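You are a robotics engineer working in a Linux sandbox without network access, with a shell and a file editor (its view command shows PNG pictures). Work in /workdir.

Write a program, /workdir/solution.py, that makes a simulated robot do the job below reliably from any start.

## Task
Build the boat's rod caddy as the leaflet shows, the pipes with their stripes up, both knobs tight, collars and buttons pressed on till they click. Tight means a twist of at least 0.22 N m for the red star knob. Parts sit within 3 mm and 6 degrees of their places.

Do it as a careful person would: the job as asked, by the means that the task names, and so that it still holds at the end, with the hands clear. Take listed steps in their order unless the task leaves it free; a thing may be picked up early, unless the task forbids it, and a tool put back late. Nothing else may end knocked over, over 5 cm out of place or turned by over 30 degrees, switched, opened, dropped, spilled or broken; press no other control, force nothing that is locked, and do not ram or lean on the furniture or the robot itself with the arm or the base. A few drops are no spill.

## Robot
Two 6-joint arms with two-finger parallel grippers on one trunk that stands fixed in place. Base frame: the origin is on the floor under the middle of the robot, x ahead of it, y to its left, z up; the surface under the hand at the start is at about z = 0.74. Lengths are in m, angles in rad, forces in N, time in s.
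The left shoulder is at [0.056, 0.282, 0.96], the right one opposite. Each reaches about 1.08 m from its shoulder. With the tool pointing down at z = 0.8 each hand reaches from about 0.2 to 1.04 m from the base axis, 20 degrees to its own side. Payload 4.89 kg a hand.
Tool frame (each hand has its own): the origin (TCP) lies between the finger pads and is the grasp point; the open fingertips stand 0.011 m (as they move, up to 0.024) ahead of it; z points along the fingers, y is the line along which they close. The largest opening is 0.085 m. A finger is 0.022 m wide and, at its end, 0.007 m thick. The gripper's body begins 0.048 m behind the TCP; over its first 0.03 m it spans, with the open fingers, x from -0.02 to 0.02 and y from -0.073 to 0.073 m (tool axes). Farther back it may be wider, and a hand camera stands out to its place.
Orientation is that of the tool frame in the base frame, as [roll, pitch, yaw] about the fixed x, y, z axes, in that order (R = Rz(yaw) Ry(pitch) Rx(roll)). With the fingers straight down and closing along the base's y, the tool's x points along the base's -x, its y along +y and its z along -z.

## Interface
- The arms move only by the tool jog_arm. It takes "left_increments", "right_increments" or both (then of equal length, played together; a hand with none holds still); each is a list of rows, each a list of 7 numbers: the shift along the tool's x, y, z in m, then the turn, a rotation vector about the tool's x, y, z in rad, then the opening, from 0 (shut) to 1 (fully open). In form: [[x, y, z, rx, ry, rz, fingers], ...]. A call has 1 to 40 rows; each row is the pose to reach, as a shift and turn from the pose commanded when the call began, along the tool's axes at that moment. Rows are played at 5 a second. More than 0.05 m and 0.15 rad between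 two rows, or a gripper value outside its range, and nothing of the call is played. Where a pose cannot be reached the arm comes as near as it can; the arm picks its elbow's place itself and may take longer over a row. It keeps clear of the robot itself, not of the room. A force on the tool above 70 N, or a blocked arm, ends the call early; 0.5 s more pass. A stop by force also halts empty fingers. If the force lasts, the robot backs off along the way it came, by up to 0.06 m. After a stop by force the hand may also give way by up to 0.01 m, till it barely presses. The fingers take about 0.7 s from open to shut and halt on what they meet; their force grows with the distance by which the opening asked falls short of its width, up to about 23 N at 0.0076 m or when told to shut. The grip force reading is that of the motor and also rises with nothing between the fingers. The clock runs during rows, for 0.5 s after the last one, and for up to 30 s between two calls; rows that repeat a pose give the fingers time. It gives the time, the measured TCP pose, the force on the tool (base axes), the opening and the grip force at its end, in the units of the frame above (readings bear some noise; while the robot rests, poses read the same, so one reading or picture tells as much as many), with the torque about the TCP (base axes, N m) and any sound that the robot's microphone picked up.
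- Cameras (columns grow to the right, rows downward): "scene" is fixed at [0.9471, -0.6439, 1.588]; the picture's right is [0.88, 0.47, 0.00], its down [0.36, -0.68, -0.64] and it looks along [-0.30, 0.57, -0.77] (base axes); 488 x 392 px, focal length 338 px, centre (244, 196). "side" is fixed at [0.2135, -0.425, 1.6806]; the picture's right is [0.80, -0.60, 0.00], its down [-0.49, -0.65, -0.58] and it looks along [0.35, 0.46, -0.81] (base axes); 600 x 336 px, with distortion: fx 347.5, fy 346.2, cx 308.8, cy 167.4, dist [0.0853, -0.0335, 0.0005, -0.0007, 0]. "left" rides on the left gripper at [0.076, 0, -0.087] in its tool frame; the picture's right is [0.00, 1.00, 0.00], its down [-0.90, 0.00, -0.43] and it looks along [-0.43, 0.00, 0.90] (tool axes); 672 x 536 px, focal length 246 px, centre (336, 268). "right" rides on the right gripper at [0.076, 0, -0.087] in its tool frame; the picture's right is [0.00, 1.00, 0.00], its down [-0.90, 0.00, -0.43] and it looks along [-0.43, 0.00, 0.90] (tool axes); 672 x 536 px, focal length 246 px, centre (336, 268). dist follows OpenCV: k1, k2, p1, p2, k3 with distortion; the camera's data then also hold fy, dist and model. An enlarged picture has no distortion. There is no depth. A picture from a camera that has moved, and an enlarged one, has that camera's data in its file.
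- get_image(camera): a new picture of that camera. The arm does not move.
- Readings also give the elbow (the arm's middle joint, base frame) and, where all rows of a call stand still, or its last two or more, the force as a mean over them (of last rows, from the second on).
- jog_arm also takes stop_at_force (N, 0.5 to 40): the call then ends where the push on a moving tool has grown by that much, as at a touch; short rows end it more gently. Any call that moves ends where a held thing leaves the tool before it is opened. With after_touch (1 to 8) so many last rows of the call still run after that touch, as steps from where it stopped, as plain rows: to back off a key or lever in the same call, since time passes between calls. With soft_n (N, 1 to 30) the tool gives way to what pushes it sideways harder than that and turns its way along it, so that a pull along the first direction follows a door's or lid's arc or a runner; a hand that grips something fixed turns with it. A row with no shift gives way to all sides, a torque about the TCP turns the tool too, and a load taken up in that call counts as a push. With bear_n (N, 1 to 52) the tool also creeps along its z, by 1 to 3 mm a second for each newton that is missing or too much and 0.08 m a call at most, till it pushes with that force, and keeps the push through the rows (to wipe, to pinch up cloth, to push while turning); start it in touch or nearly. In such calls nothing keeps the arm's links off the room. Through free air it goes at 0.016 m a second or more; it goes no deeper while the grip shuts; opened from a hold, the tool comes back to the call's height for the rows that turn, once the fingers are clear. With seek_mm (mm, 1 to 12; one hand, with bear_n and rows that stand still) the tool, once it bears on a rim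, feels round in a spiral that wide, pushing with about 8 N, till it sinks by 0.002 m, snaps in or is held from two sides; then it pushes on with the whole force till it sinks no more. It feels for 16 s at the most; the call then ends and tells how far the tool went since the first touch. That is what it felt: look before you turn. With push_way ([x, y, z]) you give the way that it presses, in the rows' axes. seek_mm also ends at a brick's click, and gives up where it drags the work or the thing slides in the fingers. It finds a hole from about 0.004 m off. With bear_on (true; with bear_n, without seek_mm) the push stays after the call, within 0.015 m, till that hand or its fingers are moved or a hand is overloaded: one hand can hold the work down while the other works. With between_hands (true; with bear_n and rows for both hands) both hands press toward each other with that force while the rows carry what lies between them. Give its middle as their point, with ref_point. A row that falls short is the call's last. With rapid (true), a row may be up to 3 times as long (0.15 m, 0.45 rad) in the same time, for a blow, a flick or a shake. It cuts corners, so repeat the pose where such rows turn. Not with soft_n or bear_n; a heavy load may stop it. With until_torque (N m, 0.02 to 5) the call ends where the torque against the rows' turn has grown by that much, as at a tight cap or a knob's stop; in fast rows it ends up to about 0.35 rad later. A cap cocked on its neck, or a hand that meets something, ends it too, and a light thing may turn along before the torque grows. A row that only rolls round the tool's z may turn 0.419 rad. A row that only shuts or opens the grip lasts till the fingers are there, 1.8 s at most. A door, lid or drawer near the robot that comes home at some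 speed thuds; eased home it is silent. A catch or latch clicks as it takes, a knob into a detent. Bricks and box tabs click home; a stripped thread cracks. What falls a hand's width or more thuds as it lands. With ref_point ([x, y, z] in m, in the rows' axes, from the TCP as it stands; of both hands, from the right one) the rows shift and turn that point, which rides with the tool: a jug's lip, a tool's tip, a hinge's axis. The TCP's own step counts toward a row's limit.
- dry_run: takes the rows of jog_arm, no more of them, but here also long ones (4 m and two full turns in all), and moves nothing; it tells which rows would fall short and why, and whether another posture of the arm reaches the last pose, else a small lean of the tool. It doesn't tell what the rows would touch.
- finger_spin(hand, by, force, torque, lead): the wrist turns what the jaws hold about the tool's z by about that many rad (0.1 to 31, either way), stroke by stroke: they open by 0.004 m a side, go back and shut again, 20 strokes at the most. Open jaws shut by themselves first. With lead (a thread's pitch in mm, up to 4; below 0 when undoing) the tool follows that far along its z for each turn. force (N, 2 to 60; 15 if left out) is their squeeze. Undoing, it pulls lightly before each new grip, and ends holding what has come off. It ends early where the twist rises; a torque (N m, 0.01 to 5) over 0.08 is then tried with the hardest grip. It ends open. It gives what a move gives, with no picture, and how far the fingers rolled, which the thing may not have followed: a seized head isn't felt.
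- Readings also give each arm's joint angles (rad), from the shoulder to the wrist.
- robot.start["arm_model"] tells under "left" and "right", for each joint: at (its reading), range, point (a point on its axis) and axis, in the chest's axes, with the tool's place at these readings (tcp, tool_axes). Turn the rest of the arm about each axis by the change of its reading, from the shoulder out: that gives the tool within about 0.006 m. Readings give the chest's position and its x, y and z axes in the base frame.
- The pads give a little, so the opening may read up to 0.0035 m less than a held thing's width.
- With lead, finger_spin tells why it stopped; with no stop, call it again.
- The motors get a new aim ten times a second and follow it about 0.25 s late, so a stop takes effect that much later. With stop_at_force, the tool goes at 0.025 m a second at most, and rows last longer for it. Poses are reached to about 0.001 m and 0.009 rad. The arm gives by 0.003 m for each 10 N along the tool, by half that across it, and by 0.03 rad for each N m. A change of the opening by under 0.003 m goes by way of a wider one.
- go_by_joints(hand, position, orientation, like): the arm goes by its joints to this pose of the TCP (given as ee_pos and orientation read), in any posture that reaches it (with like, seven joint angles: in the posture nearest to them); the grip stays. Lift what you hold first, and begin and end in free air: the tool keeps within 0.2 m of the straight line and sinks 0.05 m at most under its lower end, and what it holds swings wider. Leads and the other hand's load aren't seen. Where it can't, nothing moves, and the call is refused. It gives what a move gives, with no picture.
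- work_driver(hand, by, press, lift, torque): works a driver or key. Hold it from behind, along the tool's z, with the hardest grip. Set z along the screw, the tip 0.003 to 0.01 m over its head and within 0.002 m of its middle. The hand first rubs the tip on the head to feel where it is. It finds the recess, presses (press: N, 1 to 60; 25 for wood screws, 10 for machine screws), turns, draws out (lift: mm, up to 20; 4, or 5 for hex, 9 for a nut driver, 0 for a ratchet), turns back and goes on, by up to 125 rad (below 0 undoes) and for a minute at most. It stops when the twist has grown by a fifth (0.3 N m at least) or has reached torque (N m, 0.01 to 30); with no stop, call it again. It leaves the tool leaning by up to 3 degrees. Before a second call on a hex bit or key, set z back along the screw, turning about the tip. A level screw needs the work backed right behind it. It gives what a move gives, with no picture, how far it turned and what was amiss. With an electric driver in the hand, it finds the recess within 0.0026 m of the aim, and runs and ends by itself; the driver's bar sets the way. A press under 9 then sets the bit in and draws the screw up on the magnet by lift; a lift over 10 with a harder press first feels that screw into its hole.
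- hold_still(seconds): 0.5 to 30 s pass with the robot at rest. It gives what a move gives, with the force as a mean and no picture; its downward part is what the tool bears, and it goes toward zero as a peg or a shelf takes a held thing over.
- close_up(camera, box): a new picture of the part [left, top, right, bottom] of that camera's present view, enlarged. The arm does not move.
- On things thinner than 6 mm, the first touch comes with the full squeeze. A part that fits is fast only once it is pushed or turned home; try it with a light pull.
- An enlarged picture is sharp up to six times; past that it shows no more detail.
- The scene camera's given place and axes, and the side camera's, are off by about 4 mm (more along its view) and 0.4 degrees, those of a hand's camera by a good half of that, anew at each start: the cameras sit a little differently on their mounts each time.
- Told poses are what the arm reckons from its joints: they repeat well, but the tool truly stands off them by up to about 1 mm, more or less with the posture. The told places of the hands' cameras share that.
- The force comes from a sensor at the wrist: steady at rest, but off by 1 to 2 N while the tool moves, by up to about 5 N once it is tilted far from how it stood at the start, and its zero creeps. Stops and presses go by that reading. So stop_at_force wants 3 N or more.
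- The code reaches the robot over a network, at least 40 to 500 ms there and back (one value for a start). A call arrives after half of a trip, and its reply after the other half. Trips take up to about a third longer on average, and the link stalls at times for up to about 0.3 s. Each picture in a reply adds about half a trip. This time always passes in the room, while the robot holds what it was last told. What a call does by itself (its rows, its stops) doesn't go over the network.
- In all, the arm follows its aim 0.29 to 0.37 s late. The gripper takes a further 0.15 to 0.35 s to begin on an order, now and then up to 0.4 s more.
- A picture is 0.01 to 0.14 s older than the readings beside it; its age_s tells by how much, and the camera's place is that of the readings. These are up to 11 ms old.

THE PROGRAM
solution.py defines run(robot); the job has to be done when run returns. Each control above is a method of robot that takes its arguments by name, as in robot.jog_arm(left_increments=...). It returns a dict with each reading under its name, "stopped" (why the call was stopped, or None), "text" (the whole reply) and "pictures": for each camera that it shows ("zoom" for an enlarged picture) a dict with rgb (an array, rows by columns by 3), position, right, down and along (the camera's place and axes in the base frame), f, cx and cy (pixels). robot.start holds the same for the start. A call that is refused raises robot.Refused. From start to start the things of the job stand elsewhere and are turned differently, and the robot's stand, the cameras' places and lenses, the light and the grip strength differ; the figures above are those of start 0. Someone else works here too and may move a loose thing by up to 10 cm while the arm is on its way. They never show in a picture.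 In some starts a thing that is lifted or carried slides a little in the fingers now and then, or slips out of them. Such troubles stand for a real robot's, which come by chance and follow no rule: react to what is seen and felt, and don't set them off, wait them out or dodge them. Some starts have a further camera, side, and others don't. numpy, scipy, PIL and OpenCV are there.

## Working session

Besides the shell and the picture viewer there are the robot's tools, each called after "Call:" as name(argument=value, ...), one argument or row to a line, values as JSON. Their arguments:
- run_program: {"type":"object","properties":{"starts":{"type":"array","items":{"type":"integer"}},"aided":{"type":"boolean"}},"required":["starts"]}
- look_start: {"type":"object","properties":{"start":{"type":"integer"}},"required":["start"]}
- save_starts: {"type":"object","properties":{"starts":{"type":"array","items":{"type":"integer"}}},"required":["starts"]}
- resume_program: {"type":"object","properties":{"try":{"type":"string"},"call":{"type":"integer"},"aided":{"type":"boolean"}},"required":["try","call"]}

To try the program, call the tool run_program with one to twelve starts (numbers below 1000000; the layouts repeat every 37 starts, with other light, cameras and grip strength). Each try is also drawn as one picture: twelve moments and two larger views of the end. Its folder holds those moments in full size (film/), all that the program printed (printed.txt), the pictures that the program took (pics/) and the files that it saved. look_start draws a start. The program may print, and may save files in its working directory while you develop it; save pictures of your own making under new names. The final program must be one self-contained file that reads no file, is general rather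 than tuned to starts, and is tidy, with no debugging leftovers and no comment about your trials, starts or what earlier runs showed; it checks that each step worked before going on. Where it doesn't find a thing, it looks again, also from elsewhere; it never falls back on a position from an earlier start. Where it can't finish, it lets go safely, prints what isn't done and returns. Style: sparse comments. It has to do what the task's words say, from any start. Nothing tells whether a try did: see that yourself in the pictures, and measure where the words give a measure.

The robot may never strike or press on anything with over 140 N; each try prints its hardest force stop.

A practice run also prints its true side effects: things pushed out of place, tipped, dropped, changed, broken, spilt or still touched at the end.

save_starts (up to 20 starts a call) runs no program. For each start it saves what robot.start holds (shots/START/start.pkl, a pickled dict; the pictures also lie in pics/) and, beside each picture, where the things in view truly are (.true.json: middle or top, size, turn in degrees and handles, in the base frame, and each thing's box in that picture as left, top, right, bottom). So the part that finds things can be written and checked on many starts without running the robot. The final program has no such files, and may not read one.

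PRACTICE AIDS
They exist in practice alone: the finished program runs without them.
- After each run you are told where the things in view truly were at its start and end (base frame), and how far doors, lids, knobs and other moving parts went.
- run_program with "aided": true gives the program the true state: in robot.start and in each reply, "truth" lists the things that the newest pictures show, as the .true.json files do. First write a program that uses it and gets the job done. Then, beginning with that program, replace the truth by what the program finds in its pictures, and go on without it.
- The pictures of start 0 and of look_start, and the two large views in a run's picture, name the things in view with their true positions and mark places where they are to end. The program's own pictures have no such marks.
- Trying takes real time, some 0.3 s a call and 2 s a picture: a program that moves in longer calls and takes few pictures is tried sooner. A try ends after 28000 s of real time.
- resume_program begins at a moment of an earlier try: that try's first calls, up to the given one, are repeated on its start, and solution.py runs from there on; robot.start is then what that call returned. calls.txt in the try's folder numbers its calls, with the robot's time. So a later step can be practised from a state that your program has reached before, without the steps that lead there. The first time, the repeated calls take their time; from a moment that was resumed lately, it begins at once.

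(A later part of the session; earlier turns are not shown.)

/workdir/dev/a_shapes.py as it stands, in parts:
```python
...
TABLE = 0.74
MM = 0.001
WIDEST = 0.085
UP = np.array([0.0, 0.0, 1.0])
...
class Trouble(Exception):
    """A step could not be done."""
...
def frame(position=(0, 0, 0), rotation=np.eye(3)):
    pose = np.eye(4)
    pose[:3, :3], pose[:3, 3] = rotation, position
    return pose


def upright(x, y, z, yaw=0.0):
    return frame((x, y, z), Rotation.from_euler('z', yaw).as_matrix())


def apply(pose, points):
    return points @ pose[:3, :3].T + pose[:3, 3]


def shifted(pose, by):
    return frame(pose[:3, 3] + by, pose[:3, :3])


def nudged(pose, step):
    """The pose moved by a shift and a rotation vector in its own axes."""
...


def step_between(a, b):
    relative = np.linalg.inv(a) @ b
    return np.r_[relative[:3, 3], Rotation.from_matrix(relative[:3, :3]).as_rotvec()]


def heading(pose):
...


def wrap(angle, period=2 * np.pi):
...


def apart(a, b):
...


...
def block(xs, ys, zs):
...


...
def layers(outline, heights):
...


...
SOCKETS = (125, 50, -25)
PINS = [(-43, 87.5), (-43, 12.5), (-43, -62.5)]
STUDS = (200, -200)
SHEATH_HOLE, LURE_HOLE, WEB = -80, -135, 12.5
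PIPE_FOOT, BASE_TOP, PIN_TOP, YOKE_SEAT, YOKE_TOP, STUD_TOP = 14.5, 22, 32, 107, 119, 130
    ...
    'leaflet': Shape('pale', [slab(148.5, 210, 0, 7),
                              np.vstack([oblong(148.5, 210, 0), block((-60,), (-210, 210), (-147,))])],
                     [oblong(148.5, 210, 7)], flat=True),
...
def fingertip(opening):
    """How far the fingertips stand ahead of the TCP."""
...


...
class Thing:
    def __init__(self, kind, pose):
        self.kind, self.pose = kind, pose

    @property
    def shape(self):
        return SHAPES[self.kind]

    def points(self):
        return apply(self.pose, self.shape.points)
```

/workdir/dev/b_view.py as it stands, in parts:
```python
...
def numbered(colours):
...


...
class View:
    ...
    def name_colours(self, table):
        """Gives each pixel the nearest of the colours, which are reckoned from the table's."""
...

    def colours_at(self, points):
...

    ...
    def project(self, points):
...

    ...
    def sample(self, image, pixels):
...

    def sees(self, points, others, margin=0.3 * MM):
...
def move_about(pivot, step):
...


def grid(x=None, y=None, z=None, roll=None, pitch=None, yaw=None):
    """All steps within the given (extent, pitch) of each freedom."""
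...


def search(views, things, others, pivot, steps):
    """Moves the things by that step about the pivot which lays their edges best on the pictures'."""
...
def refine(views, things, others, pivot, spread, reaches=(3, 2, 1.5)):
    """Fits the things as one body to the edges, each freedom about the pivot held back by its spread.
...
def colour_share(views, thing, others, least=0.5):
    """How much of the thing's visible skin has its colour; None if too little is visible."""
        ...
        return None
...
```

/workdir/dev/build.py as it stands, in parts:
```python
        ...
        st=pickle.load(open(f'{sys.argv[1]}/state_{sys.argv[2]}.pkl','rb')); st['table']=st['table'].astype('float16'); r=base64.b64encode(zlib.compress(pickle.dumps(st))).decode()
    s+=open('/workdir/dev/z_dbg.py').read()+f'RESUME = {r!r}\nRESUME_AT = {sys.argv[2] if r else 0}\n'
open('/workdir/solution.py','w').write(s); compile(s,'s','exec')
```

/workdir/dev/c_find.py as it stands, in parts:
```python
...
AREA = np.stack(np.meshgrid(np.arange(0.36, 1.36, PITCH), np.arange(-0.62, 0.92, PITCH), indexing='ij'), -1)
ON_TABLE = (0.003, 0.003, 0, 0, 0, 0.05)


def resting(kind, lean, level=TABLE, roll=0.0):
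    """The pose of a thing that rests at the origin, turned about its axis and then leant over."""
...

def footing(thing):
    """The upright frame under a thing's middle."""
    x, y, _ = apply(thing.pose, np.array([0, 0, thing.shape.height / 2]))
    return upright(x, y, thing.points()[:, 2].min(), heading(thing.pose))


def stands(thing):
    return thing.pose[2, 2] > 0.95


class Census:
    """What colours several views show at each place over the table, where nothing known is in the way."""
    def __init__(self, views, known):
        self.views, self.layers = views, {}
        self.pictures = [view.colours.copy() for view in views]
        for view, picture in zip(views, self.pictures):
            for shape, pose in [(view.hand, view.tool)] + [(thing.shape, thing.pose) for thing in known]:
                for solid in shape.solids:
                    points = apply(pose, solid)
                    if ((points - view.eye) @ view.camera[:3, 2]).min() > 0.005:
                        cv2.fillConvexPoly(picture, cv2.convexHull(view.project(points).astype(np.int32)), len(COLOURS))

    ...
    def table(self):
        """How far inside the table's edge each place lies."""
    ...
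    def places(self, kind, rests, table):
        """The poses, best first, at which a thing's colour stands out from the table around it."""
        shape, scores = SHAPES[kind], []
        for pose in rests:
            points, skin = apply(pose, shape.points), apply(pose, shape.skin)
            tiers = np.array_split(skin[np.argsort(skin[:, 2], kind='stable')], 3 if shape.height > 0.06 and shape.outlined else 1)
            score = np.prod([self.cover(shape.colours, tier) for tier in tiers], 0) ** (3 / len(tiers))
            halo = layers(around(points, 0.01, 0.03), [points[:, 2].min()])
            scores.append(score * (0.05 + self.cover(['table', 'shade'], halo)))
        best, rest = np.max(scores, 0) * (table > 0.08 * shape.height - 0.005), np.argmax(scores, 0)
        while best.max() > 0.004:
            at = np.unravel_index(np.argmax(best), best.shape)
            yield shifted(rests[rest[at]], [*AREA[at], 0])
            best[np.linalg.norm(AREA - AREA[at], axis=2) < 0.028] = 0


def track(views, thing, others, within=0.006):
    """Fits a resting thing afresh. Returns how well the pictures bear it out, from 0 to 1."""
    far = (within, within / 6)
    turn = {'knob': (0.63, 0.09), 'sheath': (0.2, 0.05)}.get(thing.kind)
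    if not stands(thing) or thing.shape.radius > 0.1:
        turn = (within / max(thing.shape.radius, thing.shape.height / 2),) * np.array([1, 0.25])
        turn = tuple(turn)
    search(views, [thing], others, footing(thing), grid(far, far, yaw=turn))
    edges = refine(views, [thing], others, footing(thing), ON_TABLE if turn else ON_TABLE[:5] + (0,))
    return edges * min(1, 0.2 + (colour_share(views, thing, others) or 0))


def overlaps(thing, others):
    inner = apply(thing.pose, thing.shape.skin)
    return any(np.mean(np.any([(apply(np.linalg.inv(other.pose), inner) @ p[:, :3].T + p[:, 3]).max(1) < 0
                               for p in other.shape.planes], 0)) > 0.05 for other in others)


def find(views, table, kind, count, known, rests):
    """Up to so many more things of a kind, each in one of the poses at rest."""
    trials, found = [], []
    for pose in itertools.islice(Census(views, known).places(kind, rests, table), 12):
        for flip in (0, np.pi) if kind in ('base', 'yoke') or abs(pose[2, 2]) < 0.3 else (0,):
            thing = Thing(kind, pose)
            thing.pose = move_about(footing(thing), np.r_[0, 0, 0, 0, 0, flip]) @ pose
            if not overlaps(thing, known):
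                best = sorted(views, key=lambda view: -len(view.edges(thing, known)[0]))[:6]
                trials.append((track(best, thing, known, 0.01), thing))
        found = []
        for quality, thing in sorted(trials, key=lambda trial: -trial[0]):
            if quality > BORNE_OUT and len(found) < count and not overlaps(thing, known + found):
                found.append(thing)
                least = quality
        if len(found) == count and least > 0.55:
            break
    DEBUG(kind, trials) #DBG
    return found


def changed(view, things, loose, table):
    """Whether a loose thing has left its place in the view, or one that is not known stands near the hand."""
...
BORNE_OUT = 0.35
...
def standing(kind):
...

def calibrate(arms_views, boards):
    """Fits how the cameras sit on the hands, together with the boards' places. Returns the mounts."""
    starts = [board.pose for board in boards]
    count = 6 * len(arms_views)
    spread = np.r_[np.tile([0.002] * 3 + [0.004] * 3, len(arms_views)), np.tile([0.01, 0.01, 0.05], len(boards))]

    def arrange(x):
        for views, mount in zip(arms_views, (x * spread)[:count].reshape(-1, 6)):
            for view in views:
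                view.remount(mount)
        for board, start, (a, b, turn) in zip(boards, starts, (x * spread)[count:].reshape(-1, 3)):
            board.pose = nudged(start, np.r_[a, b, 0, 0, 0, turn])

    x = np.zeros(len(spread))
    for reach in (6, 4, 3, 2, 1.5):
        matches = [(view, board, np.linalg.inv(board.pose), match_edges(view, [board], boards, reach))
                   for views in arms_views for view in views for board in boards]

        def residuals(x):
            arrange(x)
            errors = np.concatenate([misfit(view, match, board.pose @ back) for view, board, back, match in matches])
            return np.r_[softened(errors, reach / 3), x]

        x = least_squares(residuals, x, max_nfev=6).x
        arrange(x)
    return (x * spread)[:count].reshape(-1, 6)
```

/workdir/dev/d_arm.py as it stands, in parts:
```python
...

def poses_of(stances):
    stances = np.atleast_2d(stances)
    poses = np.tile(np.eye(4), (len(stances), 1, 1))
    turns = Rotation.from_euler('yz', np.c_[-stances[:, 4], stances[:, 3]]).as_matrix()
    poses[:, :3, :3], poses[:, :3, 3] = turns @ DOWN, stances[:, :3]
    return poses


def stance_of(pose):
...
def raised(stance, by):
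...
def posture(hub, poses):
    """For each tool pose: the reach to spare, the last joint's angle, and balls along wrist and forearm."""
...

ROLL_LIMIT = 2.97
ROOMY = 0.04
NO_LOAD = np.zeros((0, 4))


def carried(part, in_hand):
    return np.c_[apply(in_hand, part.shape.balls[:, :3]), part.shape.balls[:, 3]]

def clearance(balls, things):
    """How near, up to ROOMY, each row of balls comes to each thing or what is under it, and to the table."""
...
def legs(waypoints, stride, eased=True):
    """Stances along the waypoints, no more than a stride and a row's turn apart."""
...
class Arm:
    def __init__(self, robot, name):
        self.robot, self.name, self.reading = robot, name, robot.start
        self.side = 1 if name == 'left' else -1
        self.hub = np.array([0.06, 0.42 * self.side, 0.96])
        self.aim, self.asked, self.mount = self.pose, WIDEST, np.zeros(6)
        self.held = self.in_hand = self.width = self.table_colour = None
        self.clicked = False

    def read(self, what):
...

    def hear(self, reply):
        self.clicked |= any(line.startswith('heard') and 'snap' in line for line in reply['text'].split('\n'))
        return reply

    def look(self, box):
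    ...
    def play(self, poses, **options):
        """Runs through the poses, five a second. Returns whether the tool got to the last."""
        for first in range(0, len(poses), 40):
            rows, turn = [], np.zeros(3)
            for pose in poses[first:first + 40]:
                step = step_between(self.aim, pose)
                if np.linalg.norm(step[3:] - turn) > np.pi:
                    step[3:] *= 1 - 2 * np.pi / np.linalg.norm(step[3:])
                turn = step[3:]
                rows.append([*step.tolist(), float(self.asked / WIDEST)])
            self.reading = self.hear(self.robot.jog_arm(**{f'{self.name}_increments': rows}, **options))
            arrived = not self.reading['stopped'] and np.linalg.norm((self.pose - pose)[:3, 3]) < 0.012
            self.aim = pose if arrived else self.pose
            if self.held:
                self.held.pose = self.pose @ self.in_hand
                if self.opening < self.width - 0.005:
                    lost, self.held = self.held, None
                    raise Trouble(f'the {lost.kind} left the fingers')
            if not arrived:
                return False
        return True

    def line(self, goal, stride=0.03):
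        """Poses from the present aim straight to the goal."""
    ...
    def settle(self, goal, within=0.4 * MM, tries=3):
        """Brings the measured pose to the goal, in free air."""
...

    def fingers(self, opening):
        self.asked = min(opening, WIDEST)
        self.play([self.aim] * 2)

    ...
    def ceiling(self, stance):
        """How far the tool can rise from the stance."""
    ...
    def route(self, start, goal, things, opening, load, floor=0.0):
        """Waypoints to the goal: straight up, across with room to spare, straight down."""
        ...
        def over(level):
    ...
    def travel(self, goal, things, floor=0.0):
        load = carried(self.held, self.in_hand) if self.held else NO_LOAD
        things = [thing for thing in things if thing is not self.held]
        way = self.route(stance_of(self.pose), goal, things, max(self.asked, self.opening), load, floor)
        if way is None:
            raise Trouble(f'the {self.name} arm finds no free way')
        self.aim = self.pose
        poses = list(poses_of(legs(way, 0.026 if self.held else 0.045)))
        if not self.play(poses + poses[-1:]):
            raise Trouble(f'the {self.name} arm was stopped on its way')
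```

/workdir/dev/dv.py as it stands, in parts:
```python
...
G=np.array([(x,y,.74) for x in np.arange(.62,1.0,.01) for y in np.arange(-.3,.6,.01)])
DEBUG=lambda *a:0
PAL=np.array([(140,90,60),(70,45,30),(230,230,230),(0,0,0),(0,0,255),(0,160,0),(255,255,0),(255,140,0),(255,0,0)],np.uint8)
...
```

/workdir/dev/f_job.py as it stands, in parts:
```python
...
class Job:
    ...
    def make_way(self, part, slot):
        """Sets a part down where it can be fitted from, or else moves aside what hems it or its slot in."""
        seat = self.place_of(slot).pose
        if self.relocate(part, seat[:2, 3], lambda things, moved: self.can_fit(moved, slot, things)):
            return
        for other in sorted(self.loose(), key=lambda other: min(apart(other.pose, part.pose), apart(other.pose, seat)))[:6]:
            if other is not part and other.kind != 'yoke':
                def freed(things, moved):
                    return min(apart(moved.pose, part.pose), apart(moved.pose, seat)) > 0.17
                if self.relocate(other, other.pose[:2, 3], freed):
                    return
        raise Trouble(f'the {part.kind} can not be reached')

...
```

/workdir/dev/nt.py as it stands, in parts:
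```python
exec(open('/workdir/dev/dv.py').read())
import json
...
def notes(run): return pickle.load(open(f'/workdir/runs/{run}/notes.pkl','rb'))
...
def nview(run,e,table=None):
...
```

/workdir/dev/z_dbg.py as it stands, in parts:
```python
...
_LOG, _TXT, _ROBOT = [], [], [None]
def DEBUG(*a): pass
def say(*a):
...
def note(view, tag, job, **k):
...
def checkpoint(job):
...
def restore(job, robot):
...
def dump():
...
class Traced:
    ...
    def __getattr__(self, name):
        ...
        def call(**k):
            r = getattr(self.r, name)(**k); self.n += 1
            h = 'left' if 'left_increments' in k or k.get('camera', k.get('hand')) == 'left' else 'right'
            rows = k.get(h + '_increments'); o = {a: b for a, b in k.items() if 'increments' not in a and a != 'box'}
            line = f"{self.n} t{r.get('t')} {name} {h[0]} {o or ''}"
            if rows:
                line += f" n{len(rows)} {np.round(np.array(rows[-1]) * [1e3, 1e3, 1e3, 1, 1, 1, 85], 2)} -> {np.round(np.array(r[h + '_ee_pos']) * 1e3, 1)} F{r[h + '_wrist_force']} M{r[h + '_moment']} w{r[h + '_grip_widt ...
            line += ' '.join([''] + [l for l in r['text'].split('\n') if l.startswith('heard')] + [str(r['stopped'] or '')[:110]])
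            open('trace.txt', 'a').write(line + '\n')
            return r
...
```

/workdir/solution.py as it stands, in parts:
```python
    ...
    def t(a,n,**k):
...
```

```bash
cd /workdir; cat > dev/stat.py <<'E'
"""python3 dev/stat.py RUNPREFIX: one line per start: attempts per part (. = first go), flags"""
import sys,glob,re,os
for d in sorted(glob.glob(f'/workdir/runs/{sys.argv[1]}_*'),key=lambda d:int(d.split('start')[1])):
    L=open(d+'/log.txt').read().split('\n'); out=[]; ev=[]; k=None
    for l in L:
        if ' == ' in l: k=l.split()[2]; n=0
        if 'lowered' in l and k: n+=1
        if 'RESULT' in l:
            bad='False' in l
            if n>1 or bad: out.append(f"{k}{l.split()[0]}x{n}"+('!'+l.split('RESULT')[1].replace('alse','').replace('rue','').replace(' ','') if bad else ''))
            k=None
        if 'TROUBLE' in l or 'relocate' in l or ' found ' in l: ev.append(re.sub(r'\s+',' ',l.replace('TROUBLE ',''))[:75]); k=None
    T=open(d+'/trace.txt').read(); F=[max(abs(float(x)) for x in m.split(',')) for m in re.findall(r'F\[([^\]]*)\]',T)]
    print(os.path.basename(d),'fits',sum('RESULT' in l for l in L),'snaps',T.count('snap'),'thud',T.count('thud'),'maxF',max(F),' '.join(out)); [print('     ',e) for e in ev]
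    p=open(d+'/printed.txt').read().strip()
    if 'Not' in p or 'Error' in p: print('     PRINTED',p[-400:])
E
python3 dev/stat.py 016 | grep -v relocate; grep -A14 "== pipe" runs/016_start[25]/log.txt | grep -E "==|held|lowered" | cut -d/ -f3 | cut -c8-110 | head -50
```

```text
016_start1 fits 19 snaps 6 thud 1 maxF 17.5 post#163x1!TF knob#243x1!FT knob#312x1!FT collar#403x1!FT
016_start2 fits 19 snaps 6 thud 0 maxF 7.3 post#145x1!TF knob#244x1!FT knob#313x1!FT
016_start3 fits 19 snaps 6 thud 0 maxF 29.0 post#150x1!TF knob#249x1!FT knob#317x1!FT
016_start5 fits 19 snaps 6 thud 0 maxF 14.9 knob#266x1!FT knob#348x1!FT pipe#405x4 collar#449x1!FT
:#343 == pipe 50 left cost 3.15 [0.86 0.56 0.88 0.26 0.42] [0.   0.42]
-#352    held q=0.79 d=[-0.12  0.44  0.22 -6.61 10.05  0.  ]
-#356    lowered 2.7 [ 0.5 -1.   3.4] [0.11 0.16 0.08] False False
:#359 == pipe 125 left cost 3.25 [ 0.96  0.53  0.88 -0.52  0.42] [-1.57  0.42]
-#367    held q=0.77 d=[-0.64  1.18  0.34 -2.78  8.62 -0.  ]
-#371    lowered 2.2 [-0.3 -0.1  5.9] [ 0.16  0.04 -0.01] False False
:#374 == pipe -25 left cost 3.34 [1.   0.45 0.88 0.26 0.42] [1.31 0.42]
-#382    held q=0.78 d=[ 0.19 -0.77  0.24 -4.22 10.64  0.  ]
-#386    lowered 2.6 [-2.1  3.2  4.1] [0.21 0.13 0.06] False False
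-#389 == collar 50 left cost 4.31 [ 0.7   0.64  0.77  0.79 -0.42] [-1.57 -0.42]
:#378 == pipe 50 right cost 3.18 [0.58 0.14 0.88 1.31 0.42] [0.52 0.42]
-#386    held q=0.77 d=[ 1.49 -0.85 -0.66  0.71 18.08 -0.  ]
-#388    lowered 22.1 [0.9 0.6 0.9] [-0.01  0.08 -0.02] True False
-#390    held q=0.72 d=[-0.98 -0.37  0.41 -0.15 -5.91  0.  ]
-#394    lowered 23.3 [-0.1 -0.4  0.5] [-0.01  0.06 -0.05] True False
-#398    lowered 23.3 [-0.1 -1.5  0.9] [0.06 0.06 0.  ] True False
-#402    lowered 1.6 [ 0.2 -1.2  2.1] [-0.09  0.01 -0.03] False False
:#405 == pipe -25 right cost 3.23 [0.58 0.2  0.88 0.52 0.42] [1.57 0.42]
-#413    held q=0.78 d=[ 0.43  0.48  0.62  6.84 12.01  0.  ]
-#417    lowered 2.5 [-3.8  1.2  4.2] [ 0.08 -0.13 -0.12] False False
:#420 == pipe 125 left cost 3.20 [0.78 0.47 0.88 0.26 0.42] [-1.57  0.42]
-#429    held q=0.83 d=[ 0.79  1.51  0.06  6.64  7.08 -0.  ]
-#431    lowered 2.2 [-0.9 -0.5  3.9] [0.06 0.02 0.03] False False
-#434 == collar -25 left cost 4.29 [ 0.82  0.39  0.77 -0.   -0.42] [-1.57 -0.42]
```

```bash
cd /workdir; cp -r dev dev_016; python3 - <<'E'
def sub(f,a,b,n=1):
    s=open(f).read(); assert a in s,(f,a); open(f,'w').write(s.replace(a,b,n))
f='dev/c_find.py'
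s=open(f).read()
i=s.index('def track('); j=s.index('def calibrate(')
s=s[:i]+'''def track(views, thing, others, within=0.006):
    """Fits a resting thing afresh. Returns how well the pictures bear it out, from 0 to 1."""
    far, turn = (within, within / 6), {'knob': (0.63, 0.09), 'sheath': (0.2, 0.05)}.get(thing.kind)
    if lies(thing) or thing.shape.radius > 0.1:
        swing = within / max(thing.shape.radius, thing.shape.height / 2)
        turn = swing, swing / 4
    search(views, [thing], others, footing(thing), grid(far, far, yaw=turn))
    edges = refine(views, [thing], others, footing(thing), (0.003, 0.003, 0, 0, 0, 0.05 if turn else 0))
    return edges * min(1, 0.2 + (colour_share(views, thing, others) or 0))


def overlaps(thing, others):
    inner = apply(thing.pose, thing.shape.skin)
    for other in others:
        local = apply(np.linalg.inv(other.pose), inner)
        inside = [(local @ planes[:, :3].T + planes[:, 3]).max(1) < 0 for planes in other.shape.planes]
        if np.any(inside, 0).mean() > 0.05:
            return True
    return False


def turned_over(thing):
    """The thing with its two ends swapped."""
    if lies(thing) or thing.kind not in LYING:
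        return Thing(thing.kind, move_about(footing(thing), np.r_[0, 0, 0, 0, 0, np.pi]) @ thing.pose)
    return Thing(thing.kind, footing(thing) @ resting(thing.kind, np.pi * stands(thing), 0))


def trials(views, kind, poses, known):
    """For each pose, how well a thing fits near it, and that thing."""
    for pose in itertools.islice(poses, 12):
        things = [Thing(kind, pose)]
        if kind in ('base', 'yoke') or lies(things[0]) and kind in LYING:
            things.append(turned_over(things[0]))
        for thing in things:
            if not overlaps(thing, known):
                best = sorted(views, key=lambda view: -len(view.edges(thing, known)[0]))[:6]
                quality = track(best, thing, known, 0.01)
                if not overlaps(thing, known):
                    yield quality * (1 if stands(thing) or kind not in LYING else 0.9), thing


def best_of(candidates, count):
    """The likeliest things that leave each other room. Takes no more candidates once these are beyond doubt."""
    tried, found = [], []
    for candidate in candidates:
        tried.append(candidate)
        found = []
        for quality, thing in sorted(tried, key=lambda trial: -trial[0]):
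            if quality > BORNE_OUT and len(found) < count and not overlaps(thing, [other for _, other in found]):
                found.append((quality, thing))
        if len(found) == count and found[-1][0] > BEYOND_DOUBT:
            break
    DEBUG(found, tried) #DBG
    return [thing for _, thing in found]


def on_table(views, table, kind, known):
    return trials(views, kind, Census(views, known).places(kind, standing(kind), table), known)


def fallen(views, table, kind, known):
    """Candidates for a part that has fallen, on the table or on one of the boards."""
    for board in [None] + [thing for thing in known if thing.kind in ('base', 'yoke')]:
        level, area = TABLE, table
        if board:
            top = apply(board.pose, board.shape.solids[0])
            local = (AREA - board.pose[:2, 3]) @ board.pose[:2, :2]
            level, area = top[:, 2].max(), np.all(abs(local) < board.shape.solids[0].max(0)[:2], 2) - 0.5
        census = Census(views, [thing for thing in known if thing is not board])
        groups = [standing(kind, level)] if board else []
        if kind in LYING:
            groups += [lying(kind, level), [turned_over(Thing(kind, pose)).pose for pose in standing(kind, level)]]
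        for rests in groups:
            yield from trials(views, kind, itertools.islice(census.places(kind, rests, area), 4), known)


def lies_other_way(view, thing, others):
    """The thing turned over, if a close view bears that out better."""
    others = [other for other in others if other is not thing]
    turned, support = turned_over(thing), []
    for guess in (thing, turned):
        quality = track([view], guess, others)
        support.append((quality - 0.5) * len(view.edges(guess, others)[0]))
    DEBUG2(thing, support) #DBG
    return turned if support[1] > support[0] + 5 else None


def changed(view, things, loose, table):
    """Whether a loose thing has left its place in the view, or one that is not known stands near the hand."""
    for thing in loose:
        share = colour_share([view], thing, things, 0.1)
        if share is not None and share < 0.2:
            return True
    near = (np.linalg.norm(AREA - view.tool[:2, 3], axis=2) < 0.17) & (table > 0.015)
    points = np.c_[AREA[near], np.full(near.sum(), TABLE)]
    colours = np.zeros(near.shape, np.uint8)
    colours[near] = view.colours_at(points) * view.sees(points, things, 4 * MM)
    return any(cv2.erode(np.isin(colours, numbered(names.split())).astype(np.uint8), np.ones((size, size))).any()
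               for names, size in (('pale black', 4), ('blue green yellow orange red', 2)))


'''+s[j:]
s=s.replace('''ON_TABLE = (0.003, 0.003, 0, 0, 0, 0.05)
''','''BORNE_OUT, BEYOND_DOUBT = 0.35, 0.6
COUNTS = {'base': 1, 'yoke': 1, 'leaflet': 1, 'pipe': 3, 'sheath': 1, 'lure': 1, 'cup': 3, 'collar': 3,
          'post': 2, 'knob': 2, 'button': 3}
# How far a part leans when it lies on its side.
LYING = {'button': 1.4, 'cup': 1.571, 'post': 1.571, 'knob': -1.571, 'sheath': 1.51, 'lure': 1.49,
         'pipe': 1.571, 'collar': 1.44}
''')
s=s.replace('''def footing(thing):''','''def standing(kind, level=TABLE):
    widest, lean = (0.6, -1.03) if kind == 'leaflet' else (np.pi / 2, 0)
    step = {'base': 0.04, 'yoke': 0.04, 'leaflet': 0.04, 'sheath': 0.26}.get(kind, np.pi)
    return [upright(0, 0, 0, yaw) @ resting(kind, lean, level) for yaw in np.arange(-widest, widest, step)]


def lying(kind, level=TABLE):
    return [upright(0, 0, 0, yaw) @ resting(kind, LYING[kind], level, roll)
            for yaw in np.arange(0, np.pi, 0.175) for roll in ((0, np.pi / 2) if kind == 'sheath' else (0,))]


def footing(thing):''')
s=s.replace('''    return thing.pose[2, 2] > 0.95
''','''    return thing.pose[2, 2] > 0.7


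def lies(thing):
    return abs(thing.pose[2, 2]) <= 0.7
''')
s=s.replace('''                        cv2.fillConvexPoly(picture, cv2.convexHull(view.project(points).astype(np.int32)), len(COLOURS))''','''                        outline = cv2.convexHull(view.project(points).astype(np.int32))
                        cv2.fillConvexPoly(picture, outline, len(COLOURS))''')
s=s.replace('''            tiers = np.array_split(skin[np.argsort(skin[:, 2], kind='stable')], 3 if shape.height > 0.06 and shape.outlined else 1)
''','''            tall = shape.outlined and np.ptp(points[:, 2]) > 0.06
            tiers = np.array_split(skin[np.argsort(skin[:, 2], kind='stable')], 3 if tall else 1)
''')
s=s.replace("(table > 0.08 * shape.height - 0.005)","(table > 0.08 * min(shape.height, np.ptp(points[:, 2])) - 0.005)")
open(f,'w').write(s)
sub('dev/a_shapes.py',"block((-60,), (-210, 210), (-147,))","block((-62,), (-210, 210), (-143,))")

f='dev/d_arm.py'
sub(f,'''ROLL_LIMIT = 2.97
ROOMY = 0.04
NO_LOAD = np.zeros((0, 4))


''','')
sub(f,'''def poses_of(''','''ROLL_LIMIT = 2.97
ROOMY = 0.04
ABOVE_ALL = TABLE + 0.215
NO_LOAD = np.zeros((0, 4))


def poses_of(''')
sub(f,"        self.held = self.in_hand = self.width = self.table_colour = None\n","        self.held = self.in_hand = self.width = self.gape = self.origin = self.table_colour = None\n")
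sub(f,'''    def hear(self''','''    @property
    def roll(self):
        return posture(self.hub, self.aim[None])[1][0]

    def hear(self''')
sub(f,'''            self.reading = self.hear(self.robot.jog_arm(**{f'{self.name}_increments': rows}, **options))
''','''            try:
                self.reading = self.hear(self.robot.jog_arm(**{f'{self.name}_increments': rows}, **options))
            except self.robot.Refused as refusal:
                raise Trouble(f'a move was refused: {refusal}') from refusal
''')
sub(f,'''    def fingers(self, opening):''','''    def creep(self, goal, force=6):
        """Goes slowly to the goal. Returns whether it got there without meeting anything."""
        return self.play(self.line(goal, 0.005) + [goal], stop_at_force=force)

    def turn(self, by, step=0.41, **options):
        rows = int(abs(by) / step) + 1
        return self.play([spun(self.aim, by * row / rows) for row in range(1, rows + 1)], **options)

    def fingers(self, opening):''')
sub(f,'''        poses = list(poses_of(legs(way, 0.026 if self.held else 0.045)))
        if not self.play(poses + poses[-1:]):
            raise''','''        wary = min(way[-2][2], ABOVE_ALL) > way[-1][2] + 0.005
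        if wary:
            way[-1] = raised(way[-1], min(way[-2][2], ABOVE_ALL) - way[-1][2])
        poses = list(poses_of(legs(way, 0.026 if self.held else 0.045)))
        if not self.play(poses + poses[-1:]) or wary and not self.creep(poses_of(goal)[0]):
            raise''')
sub('dev/a_shapes.py','''def step_between(''','''def spun(pose, turn):
    return pose @ upright(0, 0, 0, turn)


def step_between(''')
sub('dev/z_dbg.py','def DEBUG(*a): pass','''def DEBUG(found, tried):
    say('   best_of', len(tried), [(t.kind, round(q, 2), np.round(footing(t)[:3, 3], 3).tolist(), round(t.pose[2, 2], 1)) for q, t in found], 'next', np.array(sorted([q for q, t in tried], reverse=True)[len(found):len(found) + 2]))
def DEBUG2(t, s): say('   support', t.kind, round(t.pose[2, 2], 1), np.array(s))''')
sub('dev/dv.py','DEBUG=lambda *a:0','DEBUG=DEBUG2=lambda *a:0')
E
cat > dev/e_plan.py <<'E'


# ---------------------------------------------------------------- planning grips

# In mm: the width that the jaws read; the least height of the fingertips; from where to where the pads bear;
# where along its axis a fallen part is taken.
Grip = namedtuple('Grip', 'width tips low high fallen')
GRIPS = {'button': Grip(19.6, 6, 11, 18, 11.5), 'cup': Grip(49.2, 14.5, 15, 28, 14),
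         'post': Grip(23.6, 52, 52, 85, 48), 'yoke': Grip(37.2, 1.5, 2, 12, 0), 'knob': Grip(36, 3.5, 4, 15, 9),
         'sheath': Grip(32, 67.5, 68, 80, 26), 'lure': Grip(52, 62.5, 63, 73, 26),
         'pipe': Grip(42, 114, 114, 155, 90), 'collar': Grip(53.6, 7, 22, 27, 14)}
LEANS = np.radians([0, 8, -8, 16, -16, 24, -24, 32, -32, 40, -40, 48, -48, -56])
PAD = np.array(list(itertools.product(np.linspace(-11, 11, 12), np.linspace(-37, 0, 19)))) * MM
ALL_ROUND = np.arange(24) * np.pi / 12
HOVER = 0.014

# A hold is a tool pose in the part's frame, with the jaws' width and their opening before they shut;
# `turn` is the one about its axis that the part is taken to have.
Hold = namedtuple('Hold', 'tool width gape turn')
Place = namedtuple('Place', 'poses drop lean')
Plan = namedtuple('Plan', 'cost arm part hold goal')


def like_turns(kind):
    """The turns about its axis that leave a part as it is."""
    return {'yoke': [0], 'sheath': [0, np.pi], 'knob': np.arange(5) * 0.4 * np.pi}.get(kind, ALL_ROUND)


def nearest_turn(kind, wanted, pose):
    """The turn about its axis that leaves a part as it is and brings it nearest to a pose."""
    turn, turns = heading(wanted) - heading(pose), like_turns(kind)
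    return turn if turns is ALL_ROUND else min(turns, key=lambda like: abs(wrap(like - turn)))


def holds(part):
    """The ways to grip a part that stands."""
    grip, kind = GRIPS[part.kind], part.kind
    sides = [(0, grip.width)] + {'yoke': [(np.pi, grip.width)], 'knob': [(np.pi, grip.width)],
                                 'sheath': [(np.pi / 2, 46)]}.get(kind, [])
    centre = apply(part.pose, np.array([0, WEB if kind == 'yoke' else 0, (grip.low + grip.high) / 2]) * MM)
    tips, low, high = part.pose[2, 3] + np.array([grip.tips, grip.low, grip.high]) * MM
    for (side, width), lean in itertools.product(sides, LEANS[abs(LEANS) < (0.45 if kind == 'yoke' else 1)]):
        across, along = PAD[:, 0], PAD[:, 1] + fingertip(width * MM)
        out = along * np.sin(lean) - across * np.cos(lean)
        up = -across * np.sin(lean) - along * np.cos(lean)
        z = tips - up.min()
        ahead = out[(z + up >= low) & (z + up <= high)].mean()
        for turn in like_turns(kind):
            pose = spun(part.pose, turn)
            yaw = heading(pose) + side
            tool = poses_of([*(centre[:2] - ahead * np.array([np.cos(yaw), np.sin(yaw)])), z, yaw, lean])[0]
            yield Hold(np.linalg.inv(pose) @ tool, width * MM, (58 if kind == 'yoke' else width + 13) * MM, turn)


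def slanting_holds(part):
    """The ways to grip a fallen part so that a quarter turn of the hand brings it nearer to standing."""
    shape, at = part.shape, GRIPS[part.kind].fallen * MM
    centre = apply(part.pose, UP * at)
    headroom = min(at, shape.height - at if not lies(part) else 1, shape.radius, centre[2] - footing(part)[2, 3])
    solid = next(solid for solid in shape.solids if solid[:, 2].max() >= at)
    for turn in [0] if lies(part) else like_turns(part.kind):
        pose = spun(part.pose, turn)
        yaw = np.arctan2(pose[1, 2], pose[0, 2]) if lies(part) else heading(pose)
        across = np.array([-np.sin(yaw), np.cos(yaw), 0]) @ pose[:3, :3]
        width, gape = np.ptp(solid @ across), np.ptp(shape.points @ across) + 0.013
        for side, lean in itertools.product((0, np.pi), LEANS[abs(LEANS) > 0.5]):
            deep = np.clip((headroom - 0.002 - 0.011 * abs(np.sin(lean))) / np.cos(lean), 0, 0.012)
            tool = nudged(poses_of([*centre, yaw + side, lean])[0], np.r_[0, 0, deep - fingertip(width), 0, 0, 0])
            yield Hold(np.linalg.inv(pose) @ tool, width, gape, turn)


def awkwardness(arm, tools, rise, things, opening):
    """The cost of working at each tool pose and straight above it; infinite where that can't be done."""
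    lifted, top = tools.copy(), tools.copy()
    lifted[:, 2, 3] += 4 * MM
    top[:, 2, 3] += rise
    spare, gaps = arm.room(lifted, things, opening)
    spare = np.minimum(spare, posture(arm.hub, top)[0])
    crowding = ((0.006 / np.maximum(gaps, MM)) ** 2 - (0.006 / ROOMY) ** 2)[:, :-1].sum(1)
    cost = 2 * (1 + tools[:, 2, 2]) + crowding + 0.5 * (0.01 / (abs(spare) + 0.01)) ** 2
    cost += 0.03 * abs(posture(arm.hub, tools)[1])
    return np.where((spare > 0.001) & (gaps.min(1) > 0.003), cost, np.inf)


def pickups(arm, part, things, ways=None):
    """For each different hold on a part, the best turn of it and its cost."""
    ways, best = list((ways or (holds if stands(part) else slanting_holds))(part)), {}
    things = [thing for thing in things if thing is not part or part.kind != 'yoke']
    for gape in {round(hold.gape, 3) for hold in ways}:
        some = [hold for hold in ways if round(hold.gape, 3) == gape]
        tools = np.array([spun(part.pose, hold.turn) @ hold.tool for hold in some])
        for cost, hold in zip(awkwardness(arm, tools, 0.06, things, gape), some):
            key = tuple(hold.tool.round(3).ravel())
            if cost < best.get(key, [np.inf])[0]:
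                best[key] = cost, hold
    return list(best.values())


def plans(arm, part, picks, place, things):
    """Plans by which an arm takes a part to a place."""
    things, found = [thing for thing in things if thing is not part], []
    for cost, hold in picks:
        tools = np.array(place.poses) @ hold.tool
        if -tools[0, 2, 2] > np.cos(place.lean) - 1e-3:
            costs = awkwardness(arm, tools, place.drop + HOVER, things, hold.gape - 0.004) + 3 * (1 + tools[:, 2, 2])
            if costs.min() < np.inf:
                found.append(Plan(cost + costs.min(), arm, part, hold, place.poses[np.argmin(costs)]))
    return found


def has_way(plan, place, things):
    """Whether the part can be carried as planned."""
    start = stance_of(spun(plan.part.pose, plan.hold.turn) @ plan.hold.tool)
    goal = raised(stance_of(plan.goal @ plan.hold.tool), place.drop + HOVER)
    others = [thing for thing in things if thing is not plan.part]
    load = carried(plan.part, np.linalg.inv(plan.hold.tool))
    return plan.arm.route(start, goal, others, plan.hold.width, load) is not None
E
cat > dev/f_job.py <<'E'


# ---------------------------------------------------------------- the job

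# In the base's frame, in mm: where the foot of each part ends, and the height at which it meets its seat.
Slot = namedtuple('Slot', 'kind x y z entry')
STEPS = [[Slot('button', x, y, BASE_TOP, PIN_TOP) for x, y in PINS],
         [Slot('cup', 0, y, BASE_TOP - 12, BASE_TOP) for y in SOCKETS],
         [Slot('post', 0, y, BASE_TOP, STUD_TOP) for y in STUDS],
         [Slot('yoke', 0, 0, YOKE_SEAT, STUD_TOP)],
         [Slot('knob', 0, y, YOKE_TOP, STUD_TOP) for y in STUDS],
         [Slot('sheath', 0, SHEATH_HOLE, YOKE_TOP - 66, YOKE_TOP)],
         [Slot('lure', 0, LURE_HOLE, YOKE_TOP - 61, YOKE_TOP)],
         [Slot('pipe', 0, y, PIPE_FOOT, YOKE_TOP) for y in SOCKETS],
         [Slot('collar', 0, y, PIPE_FOOT + 150, PIPE_FOOT + 165) for y in SOCKETS]]
FAR_BOX, NEAR_BOX, WHOLE_BOX = (84, 0, 588, 402), (126, 85, 546, 420), (0, 0, 672, 536)
SURVEY_Y = {'left': (0.62, 0.38, 0.14), 'right': (-0.38, -0.16, 0.04)}
FEELING = [np.zeros(2)] + [r * np.array([np.cos(a), np.sin(a)]) for r, n in ((0.001, 4), (0.002, 7))
                           for a in np.arange(n) * 2 * np.pi / n]
THREAD_LEAD = 1.25 * MM
TIGHT, TIGHT_ENOUGH = 0.32, 0.26


def box_for(kind):
    return WHOLE_BOX if kind == 'yoke' else NEAR_BOX


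class Bench:
    """What is known of the table, and the ways of looking at it."""

    def __init__(self, robot):
        self.arms = [Arm(robot, 'left'), Arm(robot, 'right')]
        self.things, self.fitted = [], {}
        self.table = self.busy = None

    def the(self, kind):
        return next((thing for thing in self.things if thing.kind == kind), None)

    def loose(self, kind=None):
        return [thing for thing in self.things if thing.kind in GRIPS and kind in (None, thing.kind)
                and thing not in self.fitted.values() and all(thing is not arm.held for arm in self.arms)]

    def lacking(self):
        counts = {kind: count - sum(thing.kind == kind for thing in self.things) for kind, count in COUNTS.items()}
        return {kind: count for kind, count in counts.items() if count > 0}

    def open_slots(self):
        """The empty slots of the first step that is not done."""
        return next((slots for step in STEPS if (slots := [slot for slot in step if slot not in self.fitted])), [])

    def seat(self, slot):
        return self.the('base').pose @ upright(slot.x * MM, slot.y * MM, slot.z * MM)

    def park(self, arm):
        arm.travel([0.45, 0.58 * arm.side, 1.15, 0, 0], self.things, 1.1)

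    def use(self, arm):
        """Takes the other arm out of this one's way."""
        if self.busy is not arm:
            self.park(next(other for other in self.arms if other is not arm))
            self.busy = arm

    def go(self, arm, stance, floor=0.97):
        self.use(arm)
        arm.travel(stance, self.things, floor)

    def overview(self, arm, x=0.7):
        arm.asked, views = WIDEST, []
        for y in sorted(SURVEY_Y[arm.name], key=lambda y: abs(y - arm.pose[1, 3])):
            self.go(arm, [x, y, 1.17, 0, 0.1], 1.1)
            views.append(arm.look(FAR_BOX))
        if arm.table_colour is None:
            points = layers(AREA[65:160:3, 80:300:3].reshape(-1, 2), [TABLE])
            arm.table_colour = np.median(np.vstack(
                [view.sample(view.rgb, view.project(points[view.sees(points, [])])) for view in views]), 0)
            for view in views:
                view.name_colours(arm.table_colour)
        return views

    def find_boards(self, views):
        self.table, self.things = Census(views, []).table(), []
        for kind in ('base', 'yoke'):
            self.things += best_of(on_table(views, self.table, kind, self.things), 1)
        return self.the('base')

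    def survey(self):
        """Finds the base, fits the cameras' mounts on it and finds everything else."""
        seen = []
        for arm in self.arms:
            views = self.overview(arm)
            for x in (0.62, 0.78):
                if not self.the('base') and not self.find_boards(views):
                    views += self.overview(arm, x)
            if not self.the('base') and not self.find_boards(views):
                raise Trouble('the base is not to be seen')
            out = self.the('base').pose[:2, 3] + [0, 0.1 * arm.side] - arm.hub[:2]
            spot = arm.hub[:2] + out * min(1, 0.8 / np.linalg.norm(out))
            for yaw in (-0.5, 0.7, 1.9):
                self.go(arm, [*spot, 1.02, -arm.side * yaw, 0], 1.02)
                views.append(arm.look(FAR_BOX))
            seen.append(views)
        for _ in range(2):
            for arm, mount in zip(self.arms, calibrate(seen, self.things)):
                arm.mount = mount
            if not self.find_boards(sum(seen, [])):
                raise Trouble('the base is not to be seen')
        say('mounts', *[a.mount * 1e3 for a in self.arms]) #DBG
        if not self.take_stock(sum(seen, [])):
            self.look_again([])

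    def take_stock(self, views, mishap=False):
        """Drops the loose things that the views gainsay and seeks what is lacking. Returns whether all is known."""
        for thing in self.loose():
            if colour_share(views, thing, self.things) is not None:
                if track(views, thing, self.things) < BEYOND_DOUBT:
                    say('gone', thing.kind, thing.pose[:3, 3]) #DBG
                    self.things.remove(thing)
        for kind, count in self.lacking().items():
            candidates = [on_table(views, self.table, kind, self.things)]
            if mishap and kind in GRIPS:
                candidates += [(self.in_slot(views, Thing(kind, self.seat(slot)), slot)
                                for slot in self.open_slots() if slot.kind == kind),
                               fallen(views, self.table, kind, self.things)]
            self.things += best_of(itertools.chain(*candidates), count)
        say('lacking', self.lacking()) #DBG
        return not self.lacking()

    def look_again(self, views):
        """Looks over the table, from more and more places, till everything is found."""
        for x in (0.72, 0.6):
            for arm in sorted(self.arms, key=lambda arm: arm is not self.busy):
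                views = views + self.overview(arm, x)
                if not self.locate_caddy(views, 0.012):
                    self.seek_caddy(views)
                if self.take_stock(views, mishap=True):
                    return

    def move_caddy(self, pose):
        move = pose @ np.linalg.inv(self.the('base').pose)
        for thing in [self.the('base'), *self.fitted.values()]:
            thing.pose = move @ thing.pose

    def locate_caddy(self, views, within=0.005):
        """Fits the base, with all that is on it, to the views."""
        base = self.the('base')
        before = upright(*base.pose[:2, 3], TABLE, heading(base.pose))
        for steps in (grid((0.001, 0.0005), (0.001, 0.0005)),
                      grid((within, within / 8), (within, within / 8), yaw=(within * 5, within / 1.5))):
            self.move_caddy(before)
            caddy = [base, *self.fitted.values()]
            guides = [Thing(thing.kind, thing.pose) for thing in caddy if thing.kind in ('base', 'yoke', 'cup', 'button')]
            others = guides + [thing for thing in self.things
                               if thing not in caddy or thing.kind not in ('base', 'yoke', 'cup', 'button')]
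            search(views, guides, others, before, steps)
            quality = refine(views, guides, others, guides[0].pose, (0.002, 0.002, 0.0005, 0, 0, 0.01))
            if quality > 0.7:
                break
        if quality > 0.45:
            self.move_caddy(guides[0].pose)
        note(views[-1], 'caddy', self, q=quality, d=step_between(before, base.pose) * 1e3) #DBG
        return quality > 0.45

    def seek_caddy(self, views):
        before = self.the('base').pose
        for pose in itertools.islice(Census(views, self.loose()).places('base', standing('base'), self.table), 8):
            self.move_caddy(spun(pose, np.pi * (abs(wrap(heading(pose) - heading(before))) > np.pi / 2)))
            if self.locate_caddy(views, 0.02):
                return
        self.move_caddy(before)

    def in_slot(self, views, part, slot):
        """Fits a part in or right over its slot. Returns how well the views bear it out, and the part."""
        seat, drop = self.seat(slot), (slot.entry - slot.z) * MM
        seat = spun(seat, nearest_turn(slot.kind, part.pose, seat))
        turn = 0 if like_turns(slot.kind) is ALL_ROUND else 0.01
        for low, high in ((-0.003, 0.003), (0.003, drop + 0.003)):
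            part.pose = shifted(seat, UP * (low + high) / 2)
            search(views, [part], self.things, part.pose,
                   grid((0.0005, 0.0005), (0.0005, 0.0005), ((high - low) / 2, 0.0005),
                        yaw=(0.63, 0.07) if slot.kind == 'knob' else None))
            quality = refine(views, [part], self.things, part.pose, (0.0003, 0.0003, 0.002, 0.005, 0.005, turn))
            if quality > BEYOND_DOUBT:
                break
        return quality * min(1, 0.5 + (colour_share(views, part, self.things, 0) or 0)), part


class Job(Bench):
    def __init__(self, robot):
        super().__init__(robot)
        self.troubles, self.dice = 0, np.random.default_rng(0)

    # ------------------------------------------------------------ planning

    def place_of(self, slot):
        return Place([spun(self.seat(slot), turn) for turn in like_turns(slot.kind)],
                     (slot.entry - slot.z) * MM, 0 if slot.kind == 'knob' else 0.45)

    def best_plan(self, options, place):
        """The cheapest plan whose way is free; after troubles, others get a chance too."""
        for plan in sorted(options, key=lambda plan: plan.cost + max(self.troubles - 1, 0) * self.dice.random())[:6]:
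            if has_way(plan, place, self.things):
                return plan
        return None

    def choose(self, slots):
        """A part, a slot and a plan to fill it, such that the other parts of the kind fit the other slots best."""
        parts = self.loose(slots[0].kind)
        if not parts:
            raise Trouble(f'no {slots[0].kind} is to be seen')
        options = {pair: [] for pair in itertools.product(parts, slots)}
        for part, arm in itertools.product(filter(stands, parts), self.arms):
            picks = pickups(arm, part, self.things)
            for slot in slots:
                options[part, slot] += plans(arm, part, picks, self.place_of(slot), self.things)

        def cost(pair):
            if apart(pair[0].pose, self.seat(pair[1])) < 0.01:
                return -8
            return min([plan.cost + 0.3 * (plan.arm is not self.busy) for plan in options[pair]] + [8])

        pairs = min((list(zip(parts, order)) for order in itertools.permutations(slots)),
                    key=lambda pairs: sum(map(cost, pairs)))
        for part, slot in sorted(pairs, key=cost):
            if not stands(part) or footing(part)[2, 3] > TABLE + 0.005:
                return part, slot, self.best_plan(options[part, slot], self.place_of(slot))
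        for part, slot in sorted(pairs, key=cost):
            if plan := self.best_plan(options[part, slot], self.place_of(slot)):
                return part, slot, plan
        return *min(pairs, key=cost), None

    def free_places(self, part, near, lean):
        """Roomy spots on the table, the nearest first."""
        rest = resting(part.kind, lean)
        radius = np.hypot(*apply(rest, part.shape.points)[:, :2].T).max()
        spots = AREA[::8, ::8][self.table[::8, ::8] > radius + 0.04]
        balls = np.c_[spots, np.tile([TABLE + 0.005, radius], (len(spots), 1))]
        room = clearance(balls[:, None], [thing for thing in self.things if thing is not part])[:, :-1].min(1)
        spots, room = spots[room > 0.025], room[room > 0.025]
        cost = np.linalg.norm(spots - near, axis=1) + 5 * (ROOMY - room) + np.maximum(spots[:, 0] - 0.75, 0)
        while cost.min(initial=np.inf) < np.inf:
            spot = spots[np.argmin(cost)]
            cost[np.linalg.norm(spots - spot, axis=1) < 0.06] = np.inf
            yield Place([upright(*spot, 0, yaw) @ rest for yaw in ALL_ROUND], 0, 1.0)

    def relocate(self, part, near, suits):
        """Sets a part down at a spot that suits, a quarter turn nearer to standing if it has fallen."""
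        picks = [(arm, pickups(arm, part, self.things)) for arm in self.arms]
        places = self.free_places(part, near, 0 if stands(part) or lies(part) else LYING[part.kind])
        for place in itertools.islice(places, 25 * any(some for _, some in picks)):
            options = [plan for arm, some in picks for plan in plans(arm, part, some, place, self.things)]
            if plan := self.best_plan(options, place):
                moved = Thing(part.kind, plan.goal)
                if suits(moved, [moved if thing is part else thing for thing in self.things]):
                    say('relocate', part.kind, round(part.pose[2, 2], 1), part.pose[:2, 3], plan.goal[:2, 3], plan.arm.name, plan.cost) #DBG
                    if self.pick(plan):
                        self.set_down(plan.arm, plan.goal)
                    return True
        return False

    def make_way(self, part, slot):
        """Sets a part down where it can be fitted from, or else moves aside what hems it or its slot in."""
        seat = self.seat(slot)

        def handy(moved, things):
            return any((picks := pickups(arm, moved, things))
                       and (not stands(moved) or plans(arm, moved, picks, self.place_of(slot), things))
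                       for arm in self.arms)

        def distance(thing, things=None):
            return min(apart(thing.pose, part.pose), apart(thing.pose, seat))

        if self.relocate(part, (seat if stands(part) else footing(part))[:2, 3], handy):
            return
        if not stands(part) and self.relocate(part, seat[:2, 3], lambda moved, things: True):
            return
        for other in sorted(self.loose(), key=distance)[:6]:
            if other is not part and other.kind != 'yoke':
                if self.relocate(other, other.pose[:2, 3], lambda moved, things: distance(moved) > 0.17):
                    return
        raise Trouble(f'the {part.kind} can not be reached')

    # ------------------------------------------------------------ handling

    def clear_of(self, part, stance, by):
        """The stance raised till the fingertips are well above the part, as far as the arm reaches."""
        rise = part.points()[:, 2].max() + by + 0.027 - stance[2]
        return raised(stance, min(max(rise, 0.03), self.busy.ceiling(stance)))

    def wary_look(self, arm, box):
        view = arm.look(box)
        if self.troubles < 3 and changed(view, self.things, self.loose(), self.table):
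            note(view, 'changed', self) #DBG
            raise Trouble('something has been moved')
        return view

    def pick(self, plan):
        """Takes up a part. Returns False, with the hand still empty, if it turns out to be the other way up."""
        arm, part, hold = plan.arm, plan.part, plan.hold
        self.use(arm)
        arm.asked = arm.gape = hold.gape
        low = self.clear_of(part, stance_of(spun(part.pose, hold.turn) @ hold.tool), 0.03)
        rise = min(ABOVE_ALL - low[2], arm.ceiling(low))
        self.go(arm, raised(low, max(rise, 0)))
        if rise > 0:
            self.wary_look(arm, WHOLE_BOX)
            if not arm.creep(poses_of(low)[0]):
                raise Trouble(f'the hand met something over the {part.kind}')
        view = self.wary_look(arm, box_for(part.kind))
        before = part.pose #DBG
        if part.kind not in ('post', 'yoke') and (turned := lies_other_way(view, part, self.things)):
            say('TROUBLE other way up', part.kind) #DBG
            part.pose = turned.pose
            return False
        quality = track([view], part, self.things)
        note(view, 'above', self, q=quality, d=step_between(before, part.pose) * 1e3) #DBG
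        if quality < BORNE_OUT:
            self.things.remove(part)
            raise Trouble(f'the {part.kind} is no longer there')
        part.pose = arm.origin = spun(part.pose, hold.turn)
        tool = part.pose @ hold.tool
        arm.settle(shifted(tool, UP * (low[2] - tool[2, 3])), MM, 2)
        if not arm.creep(tool):
            raise Trouble(f'the fingers met something on the way to the {part.kind}')
        arm.fingers(0)
        say('   gripped', arm.opening, arm.read('grasp_force'), step_between(tool, arm.pose) * 1e3) #DBG
        if abs(arm.opening - hold.width) > 0.0045:
            raise Trouble(f'the {part.kind} is not well in the fingers')
        arm.held, arm.width = part, arm.opening
        arm.in_hand = np.linalg.inv(nudged(hold.tool, step_between(tool, arm.pose) * [1, 0, 1, 0, 1, 0]))
        if not arm.play([shifted(arm.aim, UP * rise) for rise in (0.002, 0.005, 0.009, 0.013)], stop_at_force=15):
            self.release(arm)
            raise Trouble(f'the {part.kind} is stuck')
        return True

    def release(self, arm):
        """Lets go and rises clear."""
        part, arm.held = arm.held, None
        arm.fingers(arm.gape - 0.004 * (part.kind != 'yoke'))
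        arm.aim = arm.pose
        above = poses_of(self.clear_of(part, stance_of(arm.pose), 0.025))[0]
        arm.play([shifted(arm.aim, UP * 0.003)] + arm.line(above, 0.015)[1:] + [above])

    def lower(self, arm, to, force, slow_at=()):
        """Lowers the held part till its foot is at a height or it meets something, slowly near the given heights."""
        foot = (arm.aim @ arm.in_hand)[2, 3]
        heights = [foot]
        while heights[-1] > to:
            slow = any(-0.003 < heights[-1] - height < 0.007 for height in (to + 0.002, *slow_at))
            heights.append(max(heights[-1] - (0.001 if slow else 0.005), to))
        arm.play([shifted(arm.aim, UP * (height - foot)) for height in heights[1:] + heights[-1:]], stop_at_force=force)
        say('   lowered', round((arm.held.pose[2, 3] - to) * 1e3, 1), arm.read('wrist_force'), arm.read('moment'), bool(arm.reading['stopped']), arm.clicked) #DBG

    def set_down(self, arm, goal):
        part = arm.held
        self.go(arm, raised(stance_of(goal @ np.linalg.inv(arm.in_hand)), HOVER + 0.006), 0)
        self.see_held(arm, arm.look(box_for(part.kind)))
        arm.settle(shifted(goal, UP * 0.008) @ np.linalg.inv(arm.in_hand), MM, 1)
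        self.lower(arm, goal[2, 3] - 0.005, 3)
        self.release(arm)
        part.pose = goal

    def see_held(self, arm, view):
        """Fits how the part lies in the fingers: as it was taken, unless the picture shows that it has slid."""
        part = arm.held
        before = arm.pose @ arm.in_hand
        pivot = upright(*arm.pose[:3, 3], heading(arm.pose))
        turn = 0 if like_turns(part.kind) is ALL_ROUND else 0.02
        near, best = grid((0.002, 0.0004), (0.0008, 0.0004)), (0, before)
        for steps, tilt in ((near, 0), (near, 0.02), (grid((0.01, 0.0005), z=(0.018, 0.001), pitch=(0.21, 0.03)), 0.02)):
            part.pose = before
            search([view], [part], self.things, pivot, steps)
            quality = refine([view], [part], self.things, pivot, (0.002, 0.0006, 0.0005, tilt / 2, tilt, turn))
            say('      stage', quality) #DBG
            if quality > max(best[0] + 0.1, BORNE_OUT):
                best = quality, part.pose
            if best[0] > 0.75:
                break
        part.pose = best[1]
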